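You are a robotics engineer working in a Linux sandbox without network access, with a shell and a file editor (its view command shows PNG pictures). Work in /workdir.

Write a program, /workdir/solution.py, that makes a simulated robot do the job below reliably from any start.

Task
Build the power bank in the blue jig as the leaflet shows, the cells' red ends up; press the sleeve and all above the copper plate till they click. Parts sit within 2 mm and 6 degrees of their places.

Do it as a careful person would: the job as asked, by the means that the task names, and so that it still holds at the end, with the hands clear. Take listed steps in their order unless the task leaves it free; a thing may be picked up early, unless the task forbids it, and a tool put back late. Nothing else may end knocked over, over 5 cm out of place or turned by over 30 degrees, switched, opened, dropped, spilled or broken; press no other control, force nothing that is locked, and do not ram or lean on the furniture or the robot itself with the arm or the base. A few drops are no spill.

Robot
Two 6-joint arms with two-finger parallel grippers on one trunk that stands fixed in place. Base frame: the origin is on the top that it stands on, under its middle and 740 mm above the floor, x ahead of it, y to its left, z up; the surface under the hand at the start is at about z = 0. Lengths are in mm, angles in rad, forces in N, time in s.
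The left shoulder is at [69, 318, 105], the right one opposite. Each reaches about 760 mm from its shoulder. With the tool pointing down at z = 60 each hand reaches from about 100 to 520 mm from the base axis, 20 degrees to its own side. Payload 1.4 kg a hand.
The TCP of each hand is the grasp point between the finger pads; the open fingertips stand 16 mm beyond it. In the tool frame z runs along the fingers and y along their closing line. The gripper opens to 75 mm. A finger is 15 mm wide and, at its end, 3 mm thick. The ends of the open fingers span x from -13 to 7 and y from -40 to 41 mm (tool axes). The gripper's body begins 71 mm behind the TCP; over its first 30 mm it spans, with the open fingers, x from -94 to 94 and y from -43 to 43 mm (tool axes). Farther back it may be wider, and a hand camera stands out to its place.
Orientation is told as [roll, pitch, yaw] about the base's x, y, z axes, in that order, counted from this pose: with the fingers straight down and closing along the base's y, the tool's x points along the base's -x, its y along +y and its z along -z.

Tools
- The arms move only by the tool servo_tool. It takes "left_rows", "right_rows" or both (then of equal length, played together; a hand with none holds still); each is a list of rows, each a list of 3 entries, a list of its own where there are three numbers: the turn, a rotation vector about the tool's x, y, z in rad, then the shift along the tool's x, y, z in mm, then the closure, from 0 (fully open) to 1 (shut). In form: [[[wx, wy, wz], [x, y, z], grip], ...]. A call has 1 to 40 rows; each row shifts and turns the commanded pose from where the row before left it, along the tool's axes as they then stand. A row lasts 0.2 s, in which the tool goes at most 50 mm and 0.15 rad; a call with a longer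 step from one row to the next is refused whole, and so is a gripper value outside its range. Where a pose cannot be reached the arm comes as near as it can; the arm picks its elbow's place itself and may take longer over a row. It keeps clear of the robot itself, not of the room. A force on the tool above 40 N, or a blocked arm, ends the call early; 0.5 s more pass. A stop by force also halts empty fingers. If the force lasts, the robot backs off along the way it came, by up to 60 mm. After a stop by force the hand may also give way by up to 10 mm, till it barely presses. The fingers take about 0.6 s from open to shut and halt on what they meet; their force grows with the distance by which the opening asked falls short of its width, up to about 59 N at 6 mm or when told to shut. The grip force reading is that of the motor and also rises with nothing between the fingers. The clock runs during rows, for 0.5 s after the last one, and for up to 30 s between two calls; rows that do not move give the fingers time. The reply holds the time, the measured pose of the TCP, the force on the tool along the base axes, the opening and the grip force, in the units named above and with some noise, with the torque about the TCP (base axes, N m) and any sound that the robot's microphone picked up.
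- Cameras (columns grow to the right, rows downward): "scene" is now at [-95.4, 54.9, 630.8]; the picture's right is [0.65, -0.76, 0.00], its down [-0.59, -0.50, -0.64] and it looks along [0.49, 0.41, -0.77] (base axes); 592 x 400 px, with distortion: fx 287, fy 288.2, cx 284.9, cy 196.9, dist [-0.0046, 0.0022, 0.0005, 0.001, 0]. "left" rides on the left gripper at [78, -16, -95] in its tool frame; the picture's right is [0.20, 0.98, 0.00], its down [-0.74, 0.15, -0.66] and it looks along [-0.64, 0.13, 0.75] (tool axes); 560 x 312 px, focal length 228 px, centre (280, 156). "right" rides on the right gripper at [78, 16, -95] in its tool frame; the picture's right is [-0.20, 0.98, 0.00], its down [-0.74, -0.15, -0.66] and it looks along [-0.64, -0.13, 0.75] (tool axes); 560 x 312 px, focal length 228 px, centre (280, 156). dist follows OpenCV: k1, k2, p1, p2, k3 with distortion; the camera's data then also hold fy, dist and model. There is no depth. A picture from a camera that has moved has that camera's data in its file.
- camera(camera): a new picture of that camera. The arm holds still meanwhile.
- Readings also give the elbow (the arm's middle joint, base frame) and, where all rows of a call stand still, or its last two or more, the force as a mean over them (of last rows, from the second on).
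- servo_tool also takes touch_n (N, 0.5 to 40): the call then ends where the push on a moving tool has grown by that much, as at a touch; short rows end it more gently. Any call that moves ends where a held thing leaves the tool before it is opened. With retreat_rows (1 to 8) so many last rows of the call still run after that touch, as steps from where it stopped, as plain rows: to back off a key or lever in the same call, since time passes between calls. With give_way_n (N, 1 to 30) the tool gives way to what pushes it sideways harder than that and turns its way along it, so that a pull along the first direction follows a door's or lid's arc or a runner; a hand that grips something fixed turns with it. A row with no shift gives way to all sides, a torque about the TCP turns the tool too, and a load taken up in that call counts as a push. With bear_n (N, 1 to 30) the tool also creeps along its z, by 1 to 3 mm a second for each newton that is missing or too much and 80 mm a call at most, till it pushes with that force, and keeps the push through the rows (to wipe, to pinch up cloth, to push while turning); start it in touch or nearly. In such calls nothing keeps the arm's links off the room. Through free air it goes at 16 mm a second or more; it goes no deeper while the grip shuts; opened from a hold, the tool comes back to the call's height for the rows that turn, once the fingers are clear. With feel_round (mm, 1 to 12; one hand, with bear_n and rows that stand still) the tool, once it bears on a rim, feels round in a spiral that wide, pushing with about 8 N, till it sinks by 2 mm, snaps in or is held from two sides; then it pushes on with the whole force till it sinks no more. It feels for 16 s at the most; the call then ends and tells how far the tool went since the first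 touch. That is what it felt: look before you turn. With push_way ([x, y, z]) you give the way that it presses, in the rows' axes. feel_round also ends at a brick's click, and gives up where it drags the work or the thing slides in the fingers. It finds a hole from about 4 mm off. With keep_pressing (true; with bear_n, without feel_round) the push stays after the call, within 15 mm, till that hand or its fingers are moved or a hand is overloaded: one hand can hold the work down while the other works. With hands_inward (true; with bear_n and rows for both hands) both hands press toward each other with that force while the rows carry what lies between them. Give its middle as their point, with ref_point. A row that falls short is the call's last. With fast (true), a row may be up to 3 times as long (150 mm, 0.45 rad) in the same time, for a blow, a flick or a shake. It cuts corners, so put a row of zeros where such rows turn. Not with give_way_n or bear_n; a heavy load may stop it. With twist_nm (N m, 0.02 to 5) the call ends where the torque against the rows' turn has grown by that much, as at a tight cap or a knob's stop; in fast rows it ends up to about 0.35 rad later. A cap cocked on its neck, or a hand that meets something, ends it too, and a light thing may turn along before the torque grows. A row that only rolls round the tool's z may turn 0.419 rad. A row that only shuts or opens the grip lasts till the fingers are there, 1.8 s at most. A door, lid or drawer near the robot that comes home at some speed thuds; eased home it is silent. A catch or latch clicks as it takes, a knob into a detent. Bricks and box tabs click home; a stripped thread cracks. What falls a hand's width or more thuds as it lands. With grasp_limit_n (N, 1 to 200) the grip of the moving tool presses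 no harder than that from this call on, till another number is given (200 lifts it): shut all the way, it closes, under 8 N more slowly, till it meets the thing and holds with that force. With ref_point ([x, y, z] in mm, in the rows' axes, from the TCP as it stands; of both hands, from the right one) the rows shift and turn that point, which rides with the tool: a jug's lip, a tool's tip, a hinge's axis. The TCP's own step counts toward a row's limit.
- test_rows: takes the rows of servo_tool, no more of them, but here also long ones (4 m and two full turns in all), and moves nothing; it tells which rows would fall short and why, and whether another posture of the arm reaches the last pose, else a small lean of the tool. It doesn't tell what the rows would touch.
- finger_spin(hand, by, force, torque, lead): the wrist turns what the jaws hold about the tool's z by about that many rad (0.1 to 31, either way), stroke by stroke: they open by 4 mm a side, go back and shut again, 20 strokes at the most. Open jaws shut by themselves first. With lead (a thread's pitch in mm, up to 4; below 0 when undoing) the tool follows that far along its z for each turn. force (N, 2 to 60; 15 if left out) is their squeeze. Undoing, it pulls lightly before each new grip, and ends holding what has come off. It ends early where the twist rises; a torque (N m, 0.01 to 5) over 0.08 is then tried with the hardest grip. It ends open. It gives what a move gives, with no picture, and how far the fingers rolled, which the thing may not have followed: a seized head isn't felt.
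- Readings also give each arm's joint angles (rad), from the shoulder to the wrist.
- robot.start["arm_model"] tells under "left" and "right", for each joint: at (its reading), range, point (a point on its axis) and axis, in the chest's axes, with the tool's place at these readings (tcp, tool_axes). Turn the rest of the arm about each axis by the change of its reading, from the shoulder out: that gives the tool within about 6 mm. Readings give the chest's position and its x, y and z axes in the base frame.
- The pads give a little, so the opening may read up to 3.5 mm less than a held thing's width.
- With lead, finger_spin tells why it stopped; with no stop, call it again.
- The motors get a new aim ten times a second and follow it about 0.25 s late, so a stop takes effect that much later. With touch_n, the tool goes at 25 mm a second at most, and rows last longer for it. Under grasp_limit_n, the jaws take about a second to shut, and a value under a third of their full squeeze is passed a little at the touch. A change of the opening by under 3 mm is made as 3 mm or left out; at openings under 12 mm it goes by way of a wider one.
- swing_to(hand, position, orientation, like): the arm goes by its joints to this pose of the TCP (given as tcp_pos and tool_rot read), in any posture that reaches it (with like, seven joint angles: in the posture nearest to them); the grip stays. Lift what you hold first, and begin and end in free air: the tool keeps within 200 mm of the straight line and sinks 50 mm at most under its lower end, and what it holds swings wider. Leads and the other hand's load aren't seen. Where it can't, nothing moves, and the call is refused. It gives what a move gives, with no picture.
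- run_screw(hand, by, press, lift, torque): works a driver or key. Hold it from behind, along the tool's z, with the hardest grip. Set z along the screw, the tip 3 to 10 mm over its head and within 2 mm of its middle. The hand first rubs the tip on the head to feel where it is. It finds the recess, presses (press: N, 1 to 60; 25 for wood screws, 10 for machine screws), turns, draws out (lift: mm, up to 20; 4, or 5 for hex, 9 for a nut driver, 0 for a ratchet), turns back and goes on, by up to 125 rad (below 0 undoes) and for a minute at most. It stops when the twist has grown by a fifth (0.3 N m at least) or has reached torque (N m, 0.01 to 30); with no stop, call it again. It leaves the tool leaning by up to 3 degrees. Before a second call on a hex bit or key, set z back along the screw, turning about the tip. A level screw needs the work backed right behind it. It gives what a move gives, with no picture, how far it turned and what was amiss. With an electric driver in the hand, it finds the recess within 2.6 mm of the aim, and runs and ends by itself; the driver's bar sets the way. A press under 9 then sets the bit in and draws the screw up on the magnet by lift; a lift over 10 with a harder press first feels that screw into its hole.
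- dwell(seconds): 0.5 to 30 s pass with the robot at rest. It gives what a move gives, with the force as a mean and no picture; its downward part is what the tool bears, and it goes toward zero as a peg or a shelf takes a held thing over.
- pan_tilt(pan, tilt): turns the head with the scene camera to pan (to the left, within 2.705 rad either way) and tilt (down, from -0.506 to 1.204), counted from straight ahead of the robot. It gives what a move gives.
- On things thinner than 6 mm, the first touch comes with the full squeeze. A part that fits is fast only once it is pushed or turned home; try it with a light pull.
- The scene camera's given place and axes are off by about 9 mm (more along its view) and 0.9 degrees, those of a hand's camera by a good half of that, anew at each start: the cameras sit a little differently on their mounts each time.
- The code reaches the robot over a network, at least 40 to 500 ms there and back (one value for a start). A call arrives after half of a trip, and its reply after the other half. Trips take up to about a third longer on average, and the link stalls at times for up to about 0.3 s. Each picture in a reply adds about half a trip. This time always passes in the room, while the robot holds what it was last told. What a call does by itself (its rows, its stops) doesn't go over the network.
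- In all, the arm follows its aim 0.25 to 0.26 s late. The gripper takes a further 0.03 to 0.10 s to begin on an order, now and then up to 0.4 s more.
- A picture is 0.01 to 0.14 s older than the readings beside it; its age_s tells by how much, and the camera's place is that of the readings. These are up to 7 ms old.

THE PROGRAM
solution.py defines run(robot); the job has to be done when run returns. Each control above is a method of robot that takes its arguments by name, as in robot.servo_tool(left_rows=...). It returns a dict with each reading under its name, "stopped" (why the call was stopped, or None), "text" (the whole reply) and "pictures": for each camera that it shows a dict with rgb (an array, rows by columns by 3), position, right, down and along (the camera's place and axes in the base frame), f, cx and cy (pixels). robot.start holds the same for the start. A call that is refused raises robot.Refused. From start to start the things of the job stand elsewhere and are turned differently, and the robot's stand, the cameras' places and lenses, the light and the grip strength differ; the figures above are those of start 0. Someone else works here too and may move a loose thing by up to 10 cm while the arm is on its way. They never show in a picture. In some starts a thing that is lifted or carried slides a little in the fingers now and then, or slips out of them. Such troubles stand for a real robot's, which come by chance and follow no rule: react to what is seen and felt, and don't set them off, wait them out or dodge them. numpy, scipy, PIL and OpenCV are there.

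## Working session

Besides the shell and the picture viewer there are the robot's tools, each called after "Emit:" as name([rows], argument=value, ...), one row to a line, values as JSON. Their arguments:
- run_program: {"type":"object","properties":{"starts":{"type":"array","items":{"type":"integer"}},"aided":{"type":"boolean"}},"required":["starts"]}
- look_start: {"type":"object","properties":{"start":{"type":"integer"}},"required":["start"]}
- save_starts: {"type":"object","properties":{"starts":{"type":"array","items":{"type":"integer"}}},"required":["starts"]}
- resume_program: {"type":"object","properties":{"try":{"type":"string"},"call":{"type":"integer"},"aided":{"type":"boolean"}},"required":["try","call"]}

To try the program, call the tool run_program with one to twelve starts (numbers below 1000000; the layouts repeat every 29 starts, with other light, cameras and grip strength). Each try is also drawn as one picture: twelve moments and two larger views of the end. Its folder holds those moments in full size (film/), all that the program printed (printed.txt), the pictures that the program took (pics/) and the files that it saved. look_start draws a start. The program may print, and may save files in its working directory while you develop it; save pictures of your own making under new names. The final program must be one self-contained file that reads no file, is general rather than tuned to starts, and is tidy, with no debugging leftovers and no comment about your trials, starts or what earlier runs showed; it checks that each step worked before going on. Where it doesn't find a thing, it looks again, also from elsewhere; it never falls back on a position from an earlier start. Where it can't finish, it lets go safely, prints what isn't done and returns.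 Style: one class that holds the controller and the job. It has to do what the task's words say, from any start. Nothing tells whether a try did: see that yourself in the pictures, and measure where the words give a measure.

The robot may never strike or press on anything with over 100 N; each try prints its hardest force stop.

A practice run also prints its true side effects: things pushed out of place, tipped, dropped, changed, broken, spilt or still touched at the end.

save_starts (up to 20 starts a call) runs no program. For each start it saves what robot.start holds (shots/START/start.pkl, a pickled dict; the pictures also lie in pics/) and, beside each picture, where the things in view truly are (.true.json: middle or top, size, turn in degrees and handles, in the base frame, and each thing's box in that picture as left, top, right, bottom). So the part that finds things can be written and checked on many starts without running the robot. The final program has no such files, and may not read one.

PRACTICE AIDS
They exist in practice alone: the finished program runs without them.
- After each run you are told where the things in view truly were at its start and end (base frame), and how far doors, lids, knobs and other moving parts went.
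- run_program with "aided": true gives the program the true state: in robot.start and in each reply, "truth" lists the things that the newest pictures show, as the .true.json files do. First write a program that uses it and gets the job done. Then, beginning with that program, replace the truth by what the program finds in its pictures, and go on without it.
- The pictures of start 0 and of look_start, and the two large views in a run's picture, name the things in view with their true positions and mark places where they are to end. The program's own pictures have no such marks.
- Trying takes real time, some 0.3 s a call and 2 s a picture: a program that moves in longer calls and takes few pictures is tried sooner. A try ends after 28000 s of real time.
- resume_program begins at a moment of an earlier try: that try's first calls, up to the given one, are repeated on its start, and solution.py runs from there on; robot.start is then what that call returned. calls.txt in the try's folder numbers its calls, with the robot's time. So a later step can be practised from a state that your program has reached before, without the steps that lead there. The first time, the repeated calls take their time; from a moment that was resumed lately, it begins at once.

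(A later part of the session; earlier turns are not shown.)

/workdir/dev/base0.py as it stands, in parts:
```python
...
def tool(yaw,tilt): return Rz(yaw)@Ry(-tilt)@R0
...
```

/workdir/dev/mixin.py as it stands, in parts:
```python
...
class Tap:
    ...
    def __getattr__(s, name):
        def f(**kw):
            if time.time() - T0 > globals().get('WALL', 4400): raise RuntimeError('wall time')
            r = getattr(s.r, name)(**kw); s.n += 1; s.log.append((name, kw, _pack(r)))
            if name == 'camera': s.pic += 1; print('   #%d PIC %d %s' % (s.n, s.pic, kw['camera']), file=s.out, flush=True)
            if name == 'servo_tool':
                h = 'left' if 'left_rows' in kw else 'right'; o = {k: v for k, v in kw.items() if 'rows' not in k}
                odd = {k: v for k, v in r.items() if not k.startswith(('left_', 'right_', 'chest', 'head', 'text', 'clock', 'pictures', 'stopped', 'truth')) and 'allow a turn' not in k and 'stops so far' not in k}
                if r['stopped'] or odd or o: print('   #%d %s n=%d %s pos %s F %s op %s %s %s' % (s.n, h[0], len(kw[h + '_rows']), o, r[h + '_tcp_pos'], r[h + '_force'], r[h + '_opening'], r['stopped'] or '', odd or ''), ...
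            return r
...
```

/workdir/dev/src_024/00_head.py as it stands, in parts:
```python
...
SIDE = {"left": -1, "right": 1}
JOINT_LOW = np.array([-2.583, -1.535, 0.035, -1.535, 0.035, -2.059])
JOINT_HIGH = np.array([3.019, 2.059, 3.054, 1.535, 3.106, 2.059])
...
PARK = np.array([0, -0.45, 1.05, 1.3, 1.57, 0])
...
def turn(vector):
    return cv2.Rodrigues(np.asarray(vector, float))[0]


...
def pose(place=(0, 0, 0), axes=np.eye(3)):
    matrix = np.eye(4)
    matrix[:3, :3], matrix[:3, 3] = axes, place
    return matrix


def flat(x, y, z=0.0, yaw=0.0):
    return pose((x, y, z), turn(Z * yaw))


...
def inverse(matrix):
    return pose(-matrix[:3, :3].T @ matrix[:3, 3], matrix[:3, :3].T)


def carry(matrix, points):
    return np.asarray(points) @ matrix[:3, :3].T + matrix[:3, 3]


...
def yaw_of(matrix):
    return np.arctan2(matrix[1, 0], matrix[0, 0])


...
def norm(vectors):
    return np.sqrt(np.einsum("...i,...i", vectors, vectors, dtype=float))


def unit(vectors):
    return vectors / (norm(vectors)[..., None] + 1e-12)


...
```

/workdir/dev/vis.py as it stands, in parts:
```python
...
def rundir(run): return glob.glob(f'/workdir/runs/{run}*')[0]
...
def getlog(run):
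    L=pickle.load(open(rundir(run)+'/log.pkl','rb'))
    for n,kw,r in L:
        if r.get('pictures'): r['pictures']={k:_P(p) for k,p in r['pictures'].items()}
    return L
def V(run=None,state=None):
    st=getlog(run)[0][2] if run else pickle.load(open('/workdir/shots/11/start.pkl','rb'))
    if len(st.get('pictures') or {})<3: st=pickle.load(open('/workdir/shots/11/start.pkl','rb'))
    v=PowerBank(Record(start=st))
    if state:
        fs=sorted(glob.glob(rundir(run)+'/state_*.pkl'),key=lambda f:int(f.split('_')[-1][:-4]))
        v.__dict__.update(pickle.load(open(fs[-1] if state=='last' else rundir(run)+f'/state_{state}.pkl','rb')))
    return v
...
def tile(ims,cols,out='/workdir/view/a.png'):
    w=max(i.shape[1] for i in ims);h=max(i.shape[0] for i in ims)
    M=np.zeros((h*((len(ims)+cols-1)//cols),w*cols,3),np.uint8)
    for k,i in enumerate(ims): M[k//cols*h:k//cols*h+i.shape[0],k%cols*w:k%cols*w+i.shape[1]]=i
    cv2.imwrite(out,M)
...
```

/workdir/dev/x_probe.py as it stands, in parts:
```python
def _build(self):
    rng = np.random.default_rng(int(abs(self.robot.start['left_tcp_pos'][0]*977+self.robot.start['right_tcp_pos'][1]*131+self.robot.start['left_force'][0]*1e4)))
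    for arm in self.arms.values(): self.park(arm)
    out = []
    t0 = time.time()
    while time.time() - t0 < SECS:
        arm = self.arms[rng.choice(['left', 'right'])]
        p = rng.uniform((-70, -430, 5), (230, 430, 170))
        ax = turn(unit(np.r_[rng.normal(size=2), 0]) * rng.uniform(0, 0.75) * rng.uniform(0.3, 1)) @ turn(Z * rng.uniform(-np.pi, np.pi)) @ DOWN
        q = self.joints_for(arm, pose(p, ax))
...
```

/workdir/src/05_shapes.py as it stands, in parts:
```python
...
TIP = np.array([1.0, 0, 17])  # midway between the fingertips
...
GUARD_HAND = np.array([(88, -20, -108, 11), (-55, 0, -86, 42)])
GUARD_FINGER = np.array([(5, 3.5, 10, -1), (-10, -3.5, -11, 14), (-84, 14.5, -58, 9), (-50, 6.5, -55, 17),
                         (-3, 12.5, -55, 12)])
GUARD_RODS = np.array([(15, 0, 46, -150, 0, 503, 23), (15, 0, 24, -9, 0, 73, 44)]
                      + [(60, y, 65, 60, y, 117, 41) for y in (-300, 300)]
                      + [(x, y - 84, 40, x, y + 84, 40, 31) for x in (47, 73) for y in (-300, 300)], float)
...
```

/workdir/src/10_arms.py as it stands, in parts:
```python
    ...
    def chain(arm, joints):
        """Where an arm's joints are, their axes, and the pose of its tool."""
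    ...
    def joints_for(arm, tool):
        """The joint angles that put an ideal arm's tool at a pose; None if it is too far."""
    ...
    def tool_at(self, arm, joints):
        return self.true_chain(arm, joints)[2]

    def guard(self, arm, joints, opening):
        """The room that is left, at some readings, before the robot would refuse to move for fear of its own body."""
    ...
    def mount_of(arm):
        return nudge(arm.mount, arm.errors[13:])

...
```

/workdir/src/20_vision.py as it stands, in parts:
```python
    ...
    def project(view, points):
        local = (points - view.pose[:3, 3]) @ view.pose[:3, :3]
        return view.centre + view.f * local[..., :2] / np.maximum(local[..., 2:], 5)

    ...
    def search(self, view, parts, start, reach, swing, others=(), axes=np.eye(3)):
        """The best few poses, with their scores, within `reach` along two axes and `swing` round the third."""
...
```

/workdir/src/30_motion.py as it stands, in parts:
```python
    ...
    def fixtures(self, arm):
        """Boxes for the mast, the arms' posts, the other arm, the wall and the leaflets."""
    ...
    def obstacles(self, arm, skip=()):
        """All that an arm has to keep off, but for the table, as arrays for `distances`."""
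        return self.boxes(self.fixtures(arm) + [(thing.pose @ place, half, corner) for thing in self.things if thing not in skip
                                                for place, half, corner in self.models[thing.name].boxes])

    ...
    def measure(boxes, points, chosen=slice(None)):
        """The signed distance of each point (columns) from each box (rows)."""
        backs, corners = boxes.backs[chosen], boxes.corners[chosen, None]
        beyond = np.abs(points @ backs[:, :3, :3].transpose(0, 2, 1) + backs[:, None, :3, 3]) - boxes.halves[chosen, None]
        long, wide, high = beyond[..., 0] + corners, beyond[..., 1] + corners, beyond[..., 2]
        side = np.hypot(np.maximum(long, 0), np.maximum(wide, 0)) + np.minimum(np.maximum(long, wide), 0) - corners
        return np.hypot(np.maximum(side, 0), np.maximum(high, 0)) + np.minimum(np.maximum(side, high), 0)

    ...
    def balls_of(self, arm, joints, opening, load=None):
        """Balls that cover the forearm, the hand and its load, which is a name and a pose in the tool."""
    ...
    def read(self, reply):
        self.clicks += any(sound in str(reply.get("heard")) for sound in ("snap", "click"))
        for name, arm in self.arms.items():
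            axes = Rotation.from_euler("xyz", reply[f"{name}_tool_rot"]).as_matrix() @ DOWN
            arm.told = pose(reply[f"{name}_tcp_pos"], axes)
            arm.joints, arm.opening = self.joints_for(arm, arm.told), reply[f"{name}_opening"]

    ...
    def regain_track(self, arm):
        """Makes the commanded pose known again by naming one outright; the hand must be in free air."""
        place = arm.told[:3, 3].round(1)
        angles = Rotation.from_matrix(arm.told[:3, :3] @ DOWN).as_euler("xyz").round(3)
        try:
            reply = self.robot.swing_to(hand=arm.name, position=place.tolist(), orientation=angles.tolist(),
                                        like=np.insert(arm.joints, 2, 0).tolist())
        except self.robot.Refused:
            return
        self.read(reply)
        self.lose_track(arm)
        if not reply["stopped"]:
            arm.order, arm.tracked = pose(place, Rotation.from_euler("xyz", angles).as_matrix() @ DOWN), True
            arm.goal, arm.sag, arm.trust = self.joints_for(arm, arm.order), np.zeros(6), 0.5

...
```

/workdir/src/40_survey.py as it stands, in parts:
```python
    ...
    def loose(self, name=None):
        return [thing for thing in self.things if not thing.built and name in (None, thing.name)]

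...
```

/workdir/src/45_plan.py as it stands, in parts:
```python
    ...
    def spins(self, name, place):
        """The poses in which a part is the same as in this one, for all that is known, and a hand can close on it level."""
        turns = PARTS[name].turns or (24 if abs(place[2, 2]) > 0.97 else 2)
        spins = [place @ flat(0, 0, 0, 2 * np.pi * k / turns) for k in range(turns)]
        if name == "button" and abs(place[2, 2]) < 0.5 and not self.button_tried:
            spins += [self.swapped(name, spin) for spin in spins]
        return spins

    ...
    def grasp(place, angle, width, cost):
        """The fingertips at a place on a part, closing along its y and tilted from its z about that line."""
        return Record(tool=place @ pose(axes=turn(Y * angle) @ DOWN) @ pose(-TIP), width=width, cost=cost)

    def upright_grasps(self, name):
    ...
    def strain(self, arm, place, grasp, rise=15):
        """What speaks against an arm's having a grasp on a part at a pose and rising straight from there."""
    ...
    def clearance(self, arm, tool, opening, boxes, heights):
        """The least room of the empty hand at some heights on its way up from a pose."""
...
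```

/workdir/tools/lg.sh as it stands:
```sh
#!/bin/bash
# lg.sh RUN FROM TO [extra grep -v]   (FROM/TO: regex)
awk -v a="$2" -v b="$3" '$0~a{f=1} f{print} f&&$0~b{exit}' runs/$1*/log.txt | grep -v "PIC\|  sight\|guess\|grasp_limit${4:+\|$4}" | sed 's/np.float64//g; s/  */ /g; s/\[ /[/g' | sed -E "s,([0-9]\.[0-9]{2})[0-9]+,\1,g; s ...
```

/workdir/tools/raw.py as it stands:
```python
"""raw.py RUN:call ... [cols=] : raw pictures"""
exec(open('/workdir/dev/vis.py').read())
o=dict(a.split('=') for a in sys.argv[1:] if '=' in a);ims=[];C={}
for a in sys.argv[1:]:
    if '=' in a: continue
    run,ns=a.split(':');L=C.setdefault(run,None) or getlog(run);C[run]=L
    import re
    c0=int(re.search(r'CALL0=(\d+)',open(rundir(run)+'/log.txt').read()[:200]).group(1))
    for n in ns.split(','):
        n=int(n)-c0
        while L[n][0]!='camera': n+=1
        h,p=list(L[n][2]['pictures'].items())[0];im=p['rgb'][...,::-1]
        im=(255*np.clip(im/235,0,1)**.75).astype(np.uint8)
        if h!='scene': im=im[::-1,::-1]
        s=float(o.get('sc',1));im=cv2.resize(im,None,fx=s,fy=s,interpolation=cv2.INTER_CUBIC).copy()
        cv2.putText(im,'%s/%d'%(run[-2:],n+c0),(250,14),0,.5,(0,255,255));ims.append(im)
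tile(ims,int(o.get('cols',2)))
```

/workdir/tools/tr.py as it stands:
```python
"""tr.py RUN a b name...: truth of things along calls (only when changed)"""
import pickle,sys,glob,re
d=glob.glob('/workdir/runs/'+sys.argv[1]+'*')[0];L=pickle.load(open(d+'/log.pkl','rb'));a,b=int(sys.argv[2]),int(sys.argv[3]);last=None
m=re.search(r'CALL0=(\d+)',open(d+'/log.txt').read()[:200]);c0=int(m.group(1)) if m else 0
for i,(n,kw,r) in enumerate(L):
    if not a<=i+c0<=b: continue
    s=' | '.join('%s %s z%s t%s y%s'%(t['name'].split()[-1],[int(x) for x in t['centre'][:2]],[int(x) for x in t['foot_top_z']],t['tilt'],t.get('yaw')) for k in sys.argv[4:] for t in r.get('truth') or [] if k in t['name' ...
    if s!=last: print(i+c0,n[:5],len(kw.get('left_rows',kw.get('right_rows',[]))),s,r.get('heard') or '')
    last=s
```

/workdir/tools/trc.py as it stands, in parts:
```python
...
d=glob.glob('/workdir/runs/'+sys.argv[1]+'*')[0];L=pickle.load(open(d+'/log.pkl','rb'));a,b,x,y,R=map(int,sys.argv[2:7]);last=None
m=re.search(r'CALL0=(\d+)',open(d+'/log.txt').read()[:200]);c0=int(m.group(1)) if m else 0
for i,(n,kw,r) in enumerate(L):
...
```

```bash
cd /workdir && python tools/tr.py 028_start90 637 653 button; cat > /tmp/a.py <<'E'
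exec(open('/workdir/dev/vis.py').read())
v=V('028_start84','414');th=v.loose('torch')[0];print(th.pose.round(2))
for arm in v.arms.values():
  for g in v.upright_grasps('torch'):
    res=[]
    for sp in v.spins('torch',th.pose)[::2]:
        j=v.joints_for(arm,pose(-arm.errors[10:13])@sp@g.tool)
        if j is None: continue
        m=np.minimum(j-JOINT_LOW,JOINT_HIGH-j);res.append((m.min().round(2),m.argmin(),round(v.guard(arm,j,24)),round(np.degrees(yaw_of(sp)))))
    if res: print(arm.name,round(np.degrees(np.arctan2(g.tool[0,2],-g.tool[2,2]))),str(sorted(res)[::-1][:4]).replace('np.float64','').replace('np.int64',''))
v=V('028_start90','637');L=getlog('028_start90');arm=v.arms['right'];B=v.obstacles(arm)
for i in range(640,653):
    r=L[i][2]
    if 'left_tcp_pos' in r:
        v.read(r);t=v.tool_at(arm,arm.joints);b=v.balls_of(arm,arm.joints,arm.opening);D=v.measure(B,b[:,:3])-b[:,3];k=np.unravel_index(D.argmin(),D.shape)
        print(i,carry(t,TIP).round(1),t[:3,2].round(2),t[:3,0].round(2),arm.joints.round(2),D.min().round(1),k,np.linalg.inv(B.backs[k[0]])[:3,3].round(),(b[:,2]-b[:,3])[:10].min().round(),arm.opening)
E
python /tmp/a.py | sed 's/np.int64//g'; python tools/raw.py 028_start90:640,642,644 028_start90:3 cols=2
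```

```text
637 camer 0  
640 camer 0 cap [504,-329] z[0,10] t90 y150 
[[   1.     -0.02    0.    128.68]
 [   0.02    1.      0.   -347.6 ]
 [   0.      0.      1.      1.42]
 [   0.      0.      0.      1.  ]]
left -24 [((-0.59), (5), -46, 121), ((-0.99), (5), -16, 91)]
left -32 [((-0.42), (5), 12, 61), ((-0.6), (5), -48, 121), ((-1.0), (5), -16, 91)]
right 0 [((0.42), (2), -11, -59), ((0.42), (2), -55, -29), ((0.41), (2), -35, 1), ((0.39), (2), -15, -89)]
right 8 [((0.37), (2), -14, -59), ((0.37), (2), -26, 1), ((0.37), (2), -55, -29), ((0.36), (2), -23, -89)]
right -8 [((0.46), (3), -11, -59), ((0.46), (3), -45, -29), ((0.45), (3), -38, 1), ((0.44), (3), -5, -89)]
right 16 [((0.34), (2), -30, -89), ((0.33), (2), -24, -59), ((0.33), (2), -27, 1), ((0.32), (3), -30, 31)]
right -16 [((0.43), (3), 1, -89), ((0.43), (3), -7, -59), ((0.43), (3), -10, 31), ((0.43), (3), -32, -29)]
right 24 [((0.31), (2), -33, 1), ((0.3), (2), -31, -59), ((0.29), (2), -44, -29), ((0.27), (3), -33, -89)]
right -24 [((0.41), (3), 1, -89), ((0.41), (3), -13, 31), ((0.41), (3), -26, -119), ((0.4), (3), -1, -59)]
right 32 [((0.2), (3), -31, -59), ((0.18), (3), -33, 1), ((0.16), (3), -31, -89), ((0.1), (1), -40, -29)]
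right -32 [((0.41), (3), -6, 61), ((0.41), (3), -25, -119), ((0.39), (3), -13, 31), ((0.38), (3), -2, -89)]
641 [ 506.1 -331.6   90.7] [ 0.25  0.52 -0.82] [-0.36 -0.74 -0.57] [-0.23  0.51  1.26  1.16  0.97 -1.31] 29.0 ((4), (18)) [ 584. -647.   93.] 222.0 27.0
643 [ 501.8 -337.8   27.6] [ 0.26  0.51 -0.82] [-0.38 -0.73 -0.57] [-0.24  0.52  1.51  0.9   0.97 -1.29] 6.1 ((4), (18)) [ 584. -647.   93.] 158.0 27.0
645 [ 500.8 -337.4   13.4] [ 0.25  0.51 -0.82] [-0.36 -0.74 -0.57] [-0.24  0.53  1.54  0.86  0.97 -1.31] 4.3 ((4), (18)) [ 584. -647.   93.] 145.0 27.0
646 [ 502.2 -340.6    4.8] [ 0.26  0.5  -0.83] [-0.35 -0.75 -0.56] [-0.24  0.54  1.57  0.81  0.98 -1.32] 2.3 ((4), (18)) [ 584. -647.   93.] 136.0 27.0
647 [ 502.7 -340.2    4.8] [ 0.27  0.5  -0.83] [-0.35 -0.75 -0.56] [-0.24  0.53  1.58  0.81  0.98 -1.32] 3.1 ((4), (18)) [ 584. -647.   93.] 136.0 27.0
648 [ 497.6 -341.8   10.5] [ 0.25  0.51 -0.82] [-0.36 -0.74 -0.57] [-0.26  0.53  1.56  0.86  0.97 -1.33] 0.7 ((4), (18)) [ 584. -647.   93.] 142.0 27.0
649 [ 496.9 -342.7    7. ] [ 0.25  0.52 -0.82] [-0.36 -0.73 -0.57] [-0.26  0.54  1.57  0.85  0.96 -1.33] -1.0 ((4), (18)) [ 584. -647.   93.] 139.0 27.0
650 [ 497.5 -342.1    7.2] [ 0.26  0.51 -0.82] [-0.36 -0.74 -0.57] [-0.26  0.53  1.57  0.84  0.96 -1.33] -0.4 ((4), (18)) [ 584. -647.   93.] 139.0 0.0
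651 [ 497.5 -342.1    7.2] [ 0.26  0.51 -0.82] [-0.36 -0.74 -0.57] [-0.26  0.53  1.57  0.84  0.96 -1.33] -0.4 ((4), (18)) [ 584. -647.   93.] 139.0 27.0
652 [ 498.1 -342.    89.3] [ 0.25  0.52 -0.82] [-0.36 -0.73 -0.58] [-0.26  0.49  1.3   1.15  0.96 -1.34] 29.5 ((4), (18)) [ 584. -647.   93.] 221.0 27.0
```

View /workdir/view/a.png

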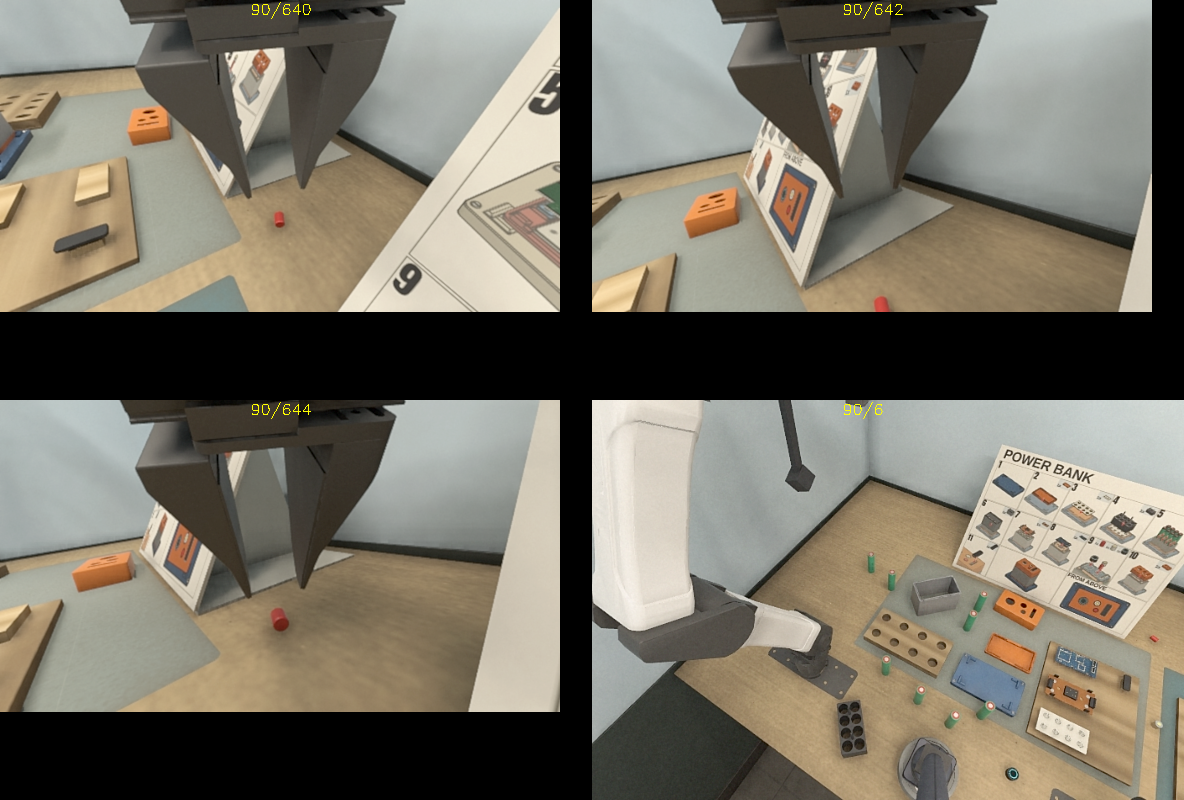

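```bash
cd /workdir && cat > /tmp/a.py <<'E'
exec(open('/workdir/dev/vis.py').read())
v=V('028_start84','414');th=v.loose('torch')[0];th.pose[2,3]=0
for arm in v.arms.values():
  boxes=v.obstacles(arm)
  for tilt in (-35,-32,-24,-16,24,32,40,46):
   for roll in (-12,0,12):
    a=np.radians(tilt);g=v.grasp(flat(0,0,4.5+6*abs(np.sin(a)))@pose(axes=turn(X*np.radians(roll))),a,13,0);res=[]
    for yaw in range(0,360,5):
        sp=th.pose@flat(0,0,0,np.radians(yaw));j=v.joints_for(arm,pose(-arm.errors[10:13])@sp@g.tool)
        if j is None: continue
        m=np.minimum(j-JOINT_LOW,JOINT_HIGH-j).min();gd=v.guard(arm,j,24)
        if m>.03 and gd>3: res.append((round(gd),yaw,round(v.clearance(arm,sp@g.tool,20,boxes,(2.5,))),round(v.clearance(arm,sp@g.tool,20,boxes,(2.5,10,25,55,85))),round(min(v.strain(arm,sp,g),99))))
    if res: print(arm.name,tilt,roll,sorted(res,key=lambda r:-min(r[0]-6,r[2]))[:4])
E
python /tmp/a.py
```

```text
left 46 -12 [(23, 35, -21, -99, 99)]
right 24 -12 [(13, 290, 3, 3, 99), (11, 285, 1, 1, 99), (15, 295, 1, 1, 99), (9, 315, 1, 1, 99)]
right 24 0 [(6, 290, -6, -6, 99), (4, 280, -9, -99, 99), (7, 285, -9, -99, 99)]
right 24 12 [(9, 20, 3, 3, 2), (12, 25, 3, 3, 2), (15, 30, 3, 3, 2), (14, 35, 3, 3, 2)]
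right 32 -12 [(16, 295, 0, 0, 99), (17, 300, 0, 0, 99), (6, 270, -1, -1, 99), (18, 315, -1, -1, 99)]
right 32 0 [(6, 285, -2, -2, 99), (10, 290, -2, -2, 99), (7, 300, -3, -3, 99), (9, 295, -5, -5, 99)]
right 32 12 [(5, 5, -1, -1, 3), (7, 10, -1, -1, 2), (8, 15, -1, -1, 2), (10, 20, -1, -1, 2)]
right 40 -12 [(6, 270, -6, -6, 99), (8, 275, -9, -99, 99), (10, 280, -10, -99, 99), (13, 285, -10, -99, 99)]
right 40 0 [(8, 320, -4, -99, 99), (7, 325, -4, -99, 99), (5, 330, -4, -99, 99), (3, 335, -4, -99, 99)]
right 40 12 [(10, 0, -10, -99, 2), (11, 5, -10, -99, 2), (11, 10, -10, -99, 2), (12, 15, -10, -99, 2)]
right 46 -12 [(16, 290, -21, -99, 99), (17, 295, -21, -99, 99), (17, 300, -21, -99, 99), (18, 305, -21, -99, 99)]
right 46 0 [(4, 280, -11, -99, 99), (3, 0, -15, -99, 99), (9, 285, -15, -99, 99), (13, 290, -15, -99, 99)]
right 46 12 [(15, 0, -21, -99, 2), (15, 5, -21, -99, 2), (15, 10, -21, -99, 2), (16, 15, -21, -99, 1)]
```

```bash
cd /workdir && W=330 tools/lg.sh 028_start90 "MARK 277" "MARK 398" "explore\|rub\|stack\|NEW" | head -32;  W=130 tools/lg.sh 028_start90 "surveyed" "MARK 250" "explore\|stack\|NEW\|MARK" | head -36; python tools/tr.py 028_start90 59 110 "bottom cap" jig | cut -c1-110 | awk 'NR%2==1' | head -20
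```

```text
== MARK 277 built spring plate cpu 70 wall 851 rss 243
PLAN cell frame right 7.02 [-8.34 148.92 0.07] [0.14 0. -0.99] 62.3
 spot cell frame 0.67 0.94 [0.42 0.08 0.15 -0.4 0.74 3.24]
 #281 r n=6 {} pos [-23.2, 159.9, 109.6] F [0.5, -2.2, -1.1] op 62.0 {'right hand out of reach, approached as far as the arm can': 'row 2 (row 2: the arm would meet the other arm; short by 4.0 mm and 0.01 rad)'}
 MISSED cell frame 62.0
PLAN cell frame left 8.94 [-8.41 148.73 0.27] [-0.14 0. -0.99] 62.3
 #286 l n=34 {} pos [-9.8, 145.5, 164.0] F [-0.6, 0.6, 1.7] op 62.0 {'left hand out of reach, approached as far as the arm can': "row 32 (row 32: the arm would meet the robot's body; short by 14.0 mm and 0.08 rad)"}
 NOWAY
 MISSED cell frame 62.0
PLAN cell frame right 12.6 [-8.41 148.73 0.27] [0.41 0. -0.91] 62.3
 #288 l n=22 {} pos [11.2, 148.6, 172.8] F [-0.1, -2.0, 1.7] op 62.0 stopped in row 3 (left hand): the arm was blocked; the commanded pose is now the measured one {'the left forearm leant on something, up to 24 N': ''}
 spot cell frame 0.0 0.9 [0.11 0.01 0.35 0.59 1.95 0.61]
 GONE cell frame
 MISSED cell frame 62.0
PLAN cell frame left 9.03 [-60.08 198.92 0.56] [-0.14 0. -0.99] 62.3
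 spot cell frame 0.23 1.0 [-0.08 0.01 0.2 0.85 -1.19 0.26]
 spot cell frame 0.21 1.0 [-0.01 -0.02 0.07 0.96 -0.27 0.16]
 GONE cell frame
 MISSED cell frame 62.0
PLAN cell frame left 14.61 [-61.05 199.06 1.07] [-0.14 0. -0.99] 62.3
 MISSED cell frame 62.0
PLAN cell frame left 19.63 [-60.59 198.76 1.17] [-0.14 0. -0.99] 62.3
 spot cell frame 0.4 1.0 [-0.17 0.06 0.15 1.04 -1.71 1.16]
 spot cell frame 0.36 1.0 [-0.13 0.08 0.21 1.14 -1.26 1.55]
 land [0.6 0.9 0.33]
 load cell frame 0.75 616 [0.51 -1.3 -0.02 3.39 -0.17 -2.99] wide 0.77 615 [0.5 -1.31 -0. 3.63 -0.24 -3.4 ]
 load cell frame 0.7 617 [0.67 -1.17 -0. 3.32 -0.22 -2.93] wide 0.72 616 [0.64 -1.23 0.03 3.64 -0.3 -3.42]
== MARK 388 aimed cell frame cpu 106 wall 1143 rss 310
 touch [0.19 0.44 -1.67 0.01]
 down 0.0 0.83
 load cell frame 0.76 619 [0.58 -1.36 -0. 3.24 -0.16 -2.87] wide 0.78 616 [0.53 -1.43 0.02 3.54 -0.23 -3.35]
 tug [1.45 0.53 1.89]
PLAN bottom cap right 17.55 [305.85 -60.77 -0.47] [0. 0. -1.] 63
 spot bottom cap 0.48 0.97 [0.09 -0.01 0.08 -0.46 0.28 0.82]
 spot bottom cap 0.5 1.0 [0.08 -0.05 0.18 -0.44 0.87 0.79]
 land [-0.73 -0.04 -0.46]
 load bottom cap 0.47 643 [0.13 -1.12 0.03 0.18 -0.01 -1.13] wide 0.51 670 [0.37 0.59 0.2 -2.47 -0.11 -0.53]
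 load bottom cap 0.45 642 [0.25 -1.11 0.11 0.2 -0.05 -1.16] wide 0.49 671 [0.18 0.15 0.17 -2.42 -0.11 -0.78]
 touch [0.39 -0.26 0.15 -2.11]
 rub 8 [-0.19 2.42 -1.57 -2.18]
 rub 8 [-0.19 2.62 -1.37 -2.49]
 rub 6 [-0.19 2.33 -1.4 -2.62]
 down 0.0 0.88
 load bottom cap 0.46 644 [0.13 -0.92 0.15 0.27 -0.12 -1.02] wide 0.48 672 [0.05 -0.32 0.25 -2.43 -0.15 -0.9 ]
 tug [-0.61 -2.98 0.42]
 AGAIN bottom cap
 load bottom cap 0.46 642 [0.26 -1.25 0.17 0.19 -0.07 -1.19] wide 0.49 671 [0.29 0.15 0.19 -2.42 -0.1 -0.74]
 touch [-0.1 0.61 -0.37 -0.31]
 rub 8 [-0.52 2.41 -0.27 -0.72]
 rub 8 [-0.57 1.94 -0.5 -1.17]
 rub 6 [-0.46 1.55 -0.32 -1.18]
 rub 4 [-0.45 0.79 -0.32 -1.27]
 rub 0 [-0.39 0.61 0.55 -0.99]
 down 0.0 2.51
 load bottom cap 0.44 644 [0.04 -0.41 0.22 0.42 -0.12 -0.78] wide 0.48 672 [0.12 -0.36 0.24 -2.29 -0.11 -0.91]
 tug [-0.31 -3.11 0.41]
 AGAIN bottom cap
 load bottom cap 0.46 642 [0.26 -1.32 0.18 0.22 -0.04 -1.26] wide 0.49 669 [0.34 0.02 0.19 -2.41 -0.07 -0.82]
 touch [0.1 0.52 0.65 -2.24]
 rub 8 [0.31 2.91 -0.51 -2.24]
 rub 8 [0.31 2.71 -0.91 -2.25]
 rub 6 [0.31 2.53 -0.72 -2.25]
 rub 4 [0.2 1.94 -0.68 -2.94]
 down 0.0 0.56
 load bottom cap 0.46 645 [0.18 -0.01 0.25 0.51 -0.16 -0.5 ] wide 0.47 672 [0.03 -0.5 0.26 -2.38 -0.14 -0.88]
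 tug [-0.44 -2.79 -0.05]
 AGAIN bottom cap
 load bottom cap 0.45 643 [0.25 -1.4 0.18 0.21 -0.06 -1.23] wide 0.5 670 [0.29 -0.05 0.2 -2.41 -0.08 -0.82]
59 camer 0 cap [304,-60] z[0,11] t0 y-90 
68 servo 10 cap [304,-58] z[82,92] t0 y-90 
71 servo 6 cap [210,-40] z[17,30] t1 y-90 
77 servo 4 cap [210,-40] z[12,24] t1 y-90 
81 servo 3 cap [210,-38] z[21,33] t1 y-90 
84 servo 16 cap [210,-40] z[12,26] t2 y-90 
87 servo 16 cap [210,-40] z[12,24] t1 y-90 
95 servo 5 cap [210,-40] z[12,24] t1 y-90 
99 servo 16 cap [210,-40] z[12,23] t0 y-90 
103 servo 2 cap [210,-40] z[13,25] t1 y-90 
106 servo 5 cap [209,-42] z[14,26] t1 y-90 
108 servo 16 cap [210,-40] z[12,26] t2 y-90 
```

```bash
cd /workdir && cat > tools/stops.py <<'E'
"""stops.py RUN...: refusals, blocks and leanings with the model's clearances"""
exec(open('/workdir/dev/vis.py').read())
import re
for run in sys.argv[1:]:
    v=V(run,'last');L=getlog(run);c0=int(re.search(r'CALL0=(\d+)',open(rundir(run)+'/log.txt').read()[:200]).group(1))
    for i,(n,kw,r) in enumerate(L):
        if 'left_tcp_pos' not in r or n not in('servo_tool','swing_to'): continue
        odd=[k+' '+str(x) for k,x in r.items() if 'out of reach' in k or 'leant' in k]+([r['stopped']] if r['stopped'] else [])
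        if not odd: continue
        h=kw.get('hand') or ('left' if 'left_rows' in kw else 'right');arm=v.arms[h];v.read(r);o=[a for a in v.arms.values() if a is not arm][0]
        B=v.boxes(v.fixtures(arm));b=v.balls_of(arm,arm.joints,arm.opening);D=v.measure(B,b[:,:3])-b[:,3];k=np.unravel_index(D.argmin(),D.shape)
        print(run[-2:],i+c0,h[0],arm.joints.round(2),'g%.0f'%v.guard(arm,arm.joints,arm.opening),'d%.0f box%d/%d ball%d'%(D.min(),k[0],len(B.corners),k[1]),'other off %.2f'%np.abs(o.joints-PARK).max(),re.sub(r'.*would meet|; the comm.*|.*hand\):','',' '.join(odd))[:70],'LEANT' if 'leant' in str(odd) else '')
E
python tools/stops.py $(ls runs | grep ^028)
```

```text
31 283 l [-0.66 -0.42  2.26  1.41  1.46  0.63] g34 d35 box9/18 ball21 other off 0.01  the held thing left the tool 
31 317 l [ 0.34  0.6   1.03  1.44  1.41 -1.24] g221 d93 box5/18 ball17 other off 0.01  the held thing left the tool 
47 126 r [0.79 0.95 0.59 1.35 1.72 0.5 ] g206 d99 box6/19 ball345 other off 0.01  the held thing left the tool 
62 355 l [ 2.05 -0.25  2.12  1.24  1.6  -0.39] g28 d23 box0/18 ball7 other off 0.05  the robot's body; short by 3.0 mm and 0.0 rad) 
62 597 r [ 1.68  0.76  0.79  1.42  1.64 -0.63] g62 d15 box10/18 ball10 other off 0.02  the other arm; short by 4.0 mm and 0.07 rad) the right forearm leant  LEANT
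62 598 r [1.55 0.72 0.92 1.24 1.46 0.14] g44 d10 box10/18 ball168 other off 0.03 the right forearm leant on something, up to 12 N  LEANT
64 60 l [ 1.97 -0.21  2.01  1.4   1.78  1.44] g23 d17 box0/18 ball7 other off 0.04  the robot's body; short by 25.0 mm and 0.07 rad) 
69 102 l [-1.31 -0.26  2.09  1.27  1.2   1.09] g98 d9 box3/18 ball7 other off 0.01  the arm was blocked LEANT
69 103 l [-1.26 -0.24  2.07  1.29  1.2   1.09] g99 d10 box3/18 ball7 other off 0.01  the arm was blocked LEANT
75 343 l [ 0.61  0.86  0.61  1.27  1.57 -0.1 ] g182 d74 box5/18 ball169 other off 0.02  the held thing left the tool 
77 455 r [1.52 0.54 1.35 0.44 1.98 1.32] g16 d8 box10/18 ball29 other off 0.01  the other arm; short by 20.0 mm and 0.035 rad) 
77 467 r [ 1.78  0.45  1.45  0.47  1.87 -0.97] g23 d33 box9/18 ball235 other off 0.01  the arm was blocked 
77 479 r [ 2.55 -0.66  2.47  0.68  2.17 -0.86] g43 d25 box17/18 ball9 other off 0.01  the arm was blocked 
77 489 r [ 2.24 -0.74  2.43  0.73  1.86 -0.91] g36 d33 box17/18 ball21 other off 0.01  the arm was blocked 
77 509 r [1.55 0.3  1.52 0.42 1.7  1.4 ] g51 d25 box9/18 ball29 other off 0.01  the arm was blocked 
77 513 r [1.51 0.57 1.14 0.79 1.86 1.42] g19 d26 box10/18 ball29 other off 0.01  the other arm; short by 5.0 mm and 0.0 rad) 
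90 281 r [1.71 0.8  0.75 1.44 1.68 1.  ] g56 d13 box10/18 ball203 other off 0.03  the other arm; short by 4.0 mm and 0.017 rad) 
90 286 l [ 2.1  -0.19  1.85  1.52  1.59 -0.33] g23 d13 box0/18 ball7 other off 0.06  the robot's body; short by 14.0 mm and 0.087 rad) 
90 288 l [ 1.99 -0.22  1.84  1.56  1.59 -0.31] g33 d18 box0/18 ball7 other off 0.06  the arm was blocked LEANT
90 646 r [-0.24  0.54  1.57  0.81  0.98 -1.32] g205 d2 box4/18 ball18 other off 0.02 the right forearm leant on something, up to 5 N  LEANT
```

```bash
cd /workdir && cat > /tmp/a.py <<'E'
exec(open('/workdir/dev/vis.py').read())
ims=[]
for run in ('028_start69','028_start90','028_start77','028_start62'):
    v=V(run,'last');L=getlog(run);last=L[0][2];c=[]
    for i,(n,kw,r) in enumerate(L):
        if 'left_tcp_pos' in r: last=r
        for h,p in (r.get('pictures') or {}).items():
            if n=='start' and h!='scene': continue
            v.read(last)
            if h=='scene': w=Record(pose=pose(p['position'],np.c_[p['right'],p['down'],p['along']]),f=p['f'],centre=np.array([p['cx'],p['cy']]))
            else: w=Record(pose=v.tool_at(v.arms[h],v.arms[h].joints)@v.mount_of(v.arms[h]),f=p['f'],centre=np.array([p['cx'],p['cy']]))
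            for arm in v.arms.values():
                if arm.name==h: continue
                b=v.balls_of(arm,arm.joints,arm.opening)[:28];loc=carry(inverse(w.pose),b[:,:3]);px=v.project(w,b[:,:3])
                if (loc[7:10,2]>100).all() and (px[7:10]>40).all() and (px[7:10]<(520,280+80*(h=='scene'))).all():
                    c.append((abs(unit(loc[8])@unit(loc[9]-loc[7]))+loc[8,2]/1500,i,p,px,w.f*b[:,3]/loc[:,2]))
    for _,i,p,px,rr in sorted(c,key=lambda e:e[0])[:1]:
        im=cv2.resize((255*np.clip(p['rgb'][...,::-1]/200,0,1)**.6).astype(np.uint8),None,fx=1.1,fy=1.1)
        for k,(q,r) in enumerate(zip(px,rr)):
            if 0<r<200: cv2.circle(im,tuple(np.int32(q*1.1)),int(r*1.1),(0,0,255) if k==7 else (0,255,0),1)
        cv2.putText(im,'%s/%d'%(run[-2:],i),(5,14),0,.5,(0,255,255));ims.append(im)
print(len(ims));tile(ims,2)
E
python /tmp/a.py
```

```text
3
```

View /workdir/view/a.png

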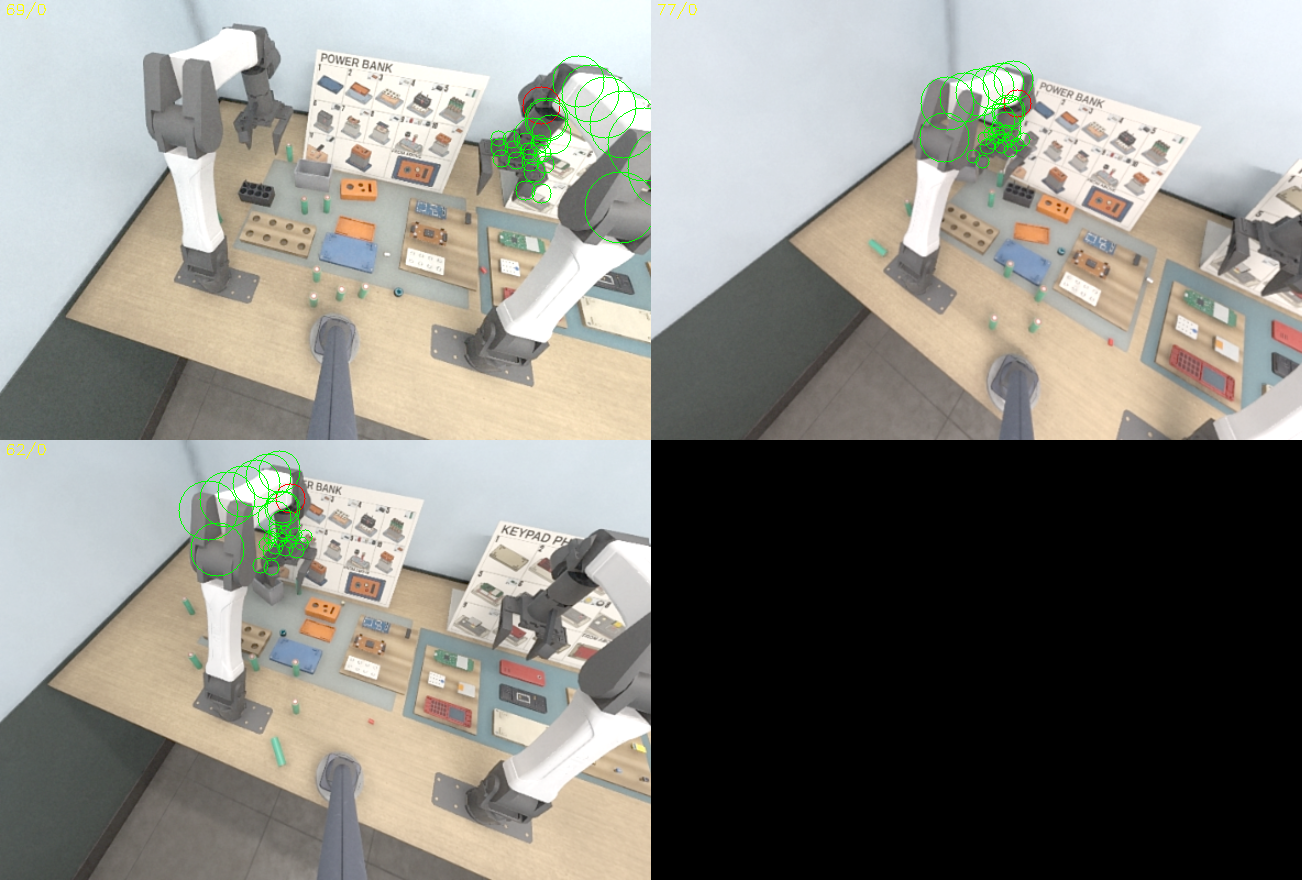

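```bash
cd /workdir && W=200 tools/lg.sh 028_start64 "surveyed" "built bottom" "explore\|rub\|stack\|land\|load" | head -24; cat > /tmp/a.py <<'E'
exec(open('/workdir/dev/vis.py').read())
for run,i,h in (('028_start62',355,'left'),('028_start64',60,'left'),('028_start90',286,'left'),('028_start62',597,'right'),('028_start77',455,'right'),('028_start77',513,'right'),('028_start90',281,'right'),('028_start77',467,'right'),('028_start77',509,'right')):
    v=V(run,'last');v.read(getlog(run)[i][2]);arm=v.arms[h];P,W,T=v.chain(arm,arm.joints)
    axis=unit(np.cross(np.cross(P[3]-P[2],P[4]-P[3]),P[4]-P[3]))
    def dist(c,r):
        a,b=np.array(r[:3]),np.array(r[3:6]);s=np.clip((c-a)@(b-a)/norm(b-a)**2,0,1);return norm(c-a-np.outer(s,b-a))-r[6]
    finger=GUARD_FINGER+(0,arm.opening/2,0,0);hand=np.vstack([GUARD_HAND*(1,-SIDE[h],1,1),finger,finger*(1,-1,1,1)])
    print(run,i,'lobe-mast',dist(P[4]-np.outer((25,45),axis),GUARD_RODS[0]).round(),'other',(dist(carry(T,hand[:,:3]),(72,300*SIDE[h],98,-39,300*SIDE[h],269,57))-hand[:,3]).round())
E
python /tmp/a.py
```

```text
== MARK 115 surveyed cpu 76 wall 414 rss 372
SHIFT indicator [349.6 197.8 4.41] ('left', (13.50), ([120. , 117.21, 0. ]), (1.0), ([0., 0., -1.]))
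 stands [(0.05, 1.0), (0.04, 0.8), (0.03, 0.9), (0.05, 1.0), (0.05, 1.0), (0.19, 0.8), (0.04, 0.8), (0.04, 1.0), (0.04, 1.0)]
 spot indicator 0.3 1.0 [-0.55 -1.09 -0.91 1.09 -0.21 0.52]
 spot indicator 0.09 1.0 [1.06 1.25 -0.12 -0.92 -1.37 -0.29]
 GONE indicator
 MISSED indicator 37.0
PLAN bottom cap left 16.92 [355.5 193.87 -0.6 ] [0. 0. -1.] 22
 NEW indicator 99 0.16 [351.48 194.38 8.55] 0.82 []
 spot bottom cap 0.52 0.92 [-0.05 -0.03 -0.19 -0.05 -0.85 0.04]
 BLOCKED
 MISSED bottom cap 22.0
SHIFT indicator [353.68 191.75 3.63] ('left', (18.53), ([120. , 117.21, 0. ]), (1.0), ([-0.28, 0. , -0.96]))
 stands [(0.19, 1.0), (0.1, 0.8), (0.27, 0.8), (0.12, 0.8), (0.27, 0.8), (0.22, 1.0), (0.19, 1.0), (0.11, 0.8), (0.15, 0.8)]
 end 0.99 0.54
 RIVAL
 MISSED indicator 31.0
SHIFT indicator [346.98 193.91 3.25] ('left', (18.82), ([120. , 117.21, 0. ]), (1.0), ([-0.14, 0. , -0.99]))
 NEW button 104 0.28 [445.66 55.99 3.99] 0.0 [('button', 52)]
 stands [(0.07, 1.0), (0.19, 0.6), (0.18, 0.9), (0.2, 0.6), (0.01, 0.4), (0.01, 0.1), (0.08, 0.9)]
 spot indicator 0.0 0.5 [1.49 2.66 -32.91 7.98 -2.74 -1.03]
 GONE indicator
 MISSED indicator 31.0
PLAN bottom cap left 17.73 [355.49 193.9 -0.66] [0. 0. -1.] 22
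028_start62 355 lobe-mast [71. 52.] other [446. 307. 368. 350. 297. 315. 344. 403. 374. 353. 356. 392.]
028_start64 60 lobe-mast [68. 48.] other [398. 298. 407. 378. 362. 363. 397. 344. 324. 271. 288. 317.]
028_start90 286 lobe-mast [72. 52.] other [452. 309. 367. 347. 290. 310. 341. 422. 391. 366. 370. 407.]
028_start62 597 lobe-mast [173. 191.] other [189.  24. 105.  78.  55.  60. 103.  83.  65.  12.  34.  75.]
028_start77 455 lobe-mast [205. 219.] other [  4.  42.   0.   2.  88.  47.   6.   3.   7. 100.  58.  30.]
028_start77 513 lobe-mast [216. 232.] other [ 12.  58.   2.  10.  98.  58.  21.  16.  19. 112.  73.  49.]
028_start90 281 lobe-mast [171. 190.] other [153.  21.  96.  66.  -3.  20.  64. 124.  92.  70.  72. 113.]
028_start77 467 lobe-mast [127. 141.] other [135.  13.  25.  15.  54.  39.  59.  -2.  -4.  -1.   3.  26.]
028_start77 509 lobe-mast [168. 181.] other [ 66.  69.  -1.  11.  97.  63.  36.  16.  21. 109.  76.  62.]
```

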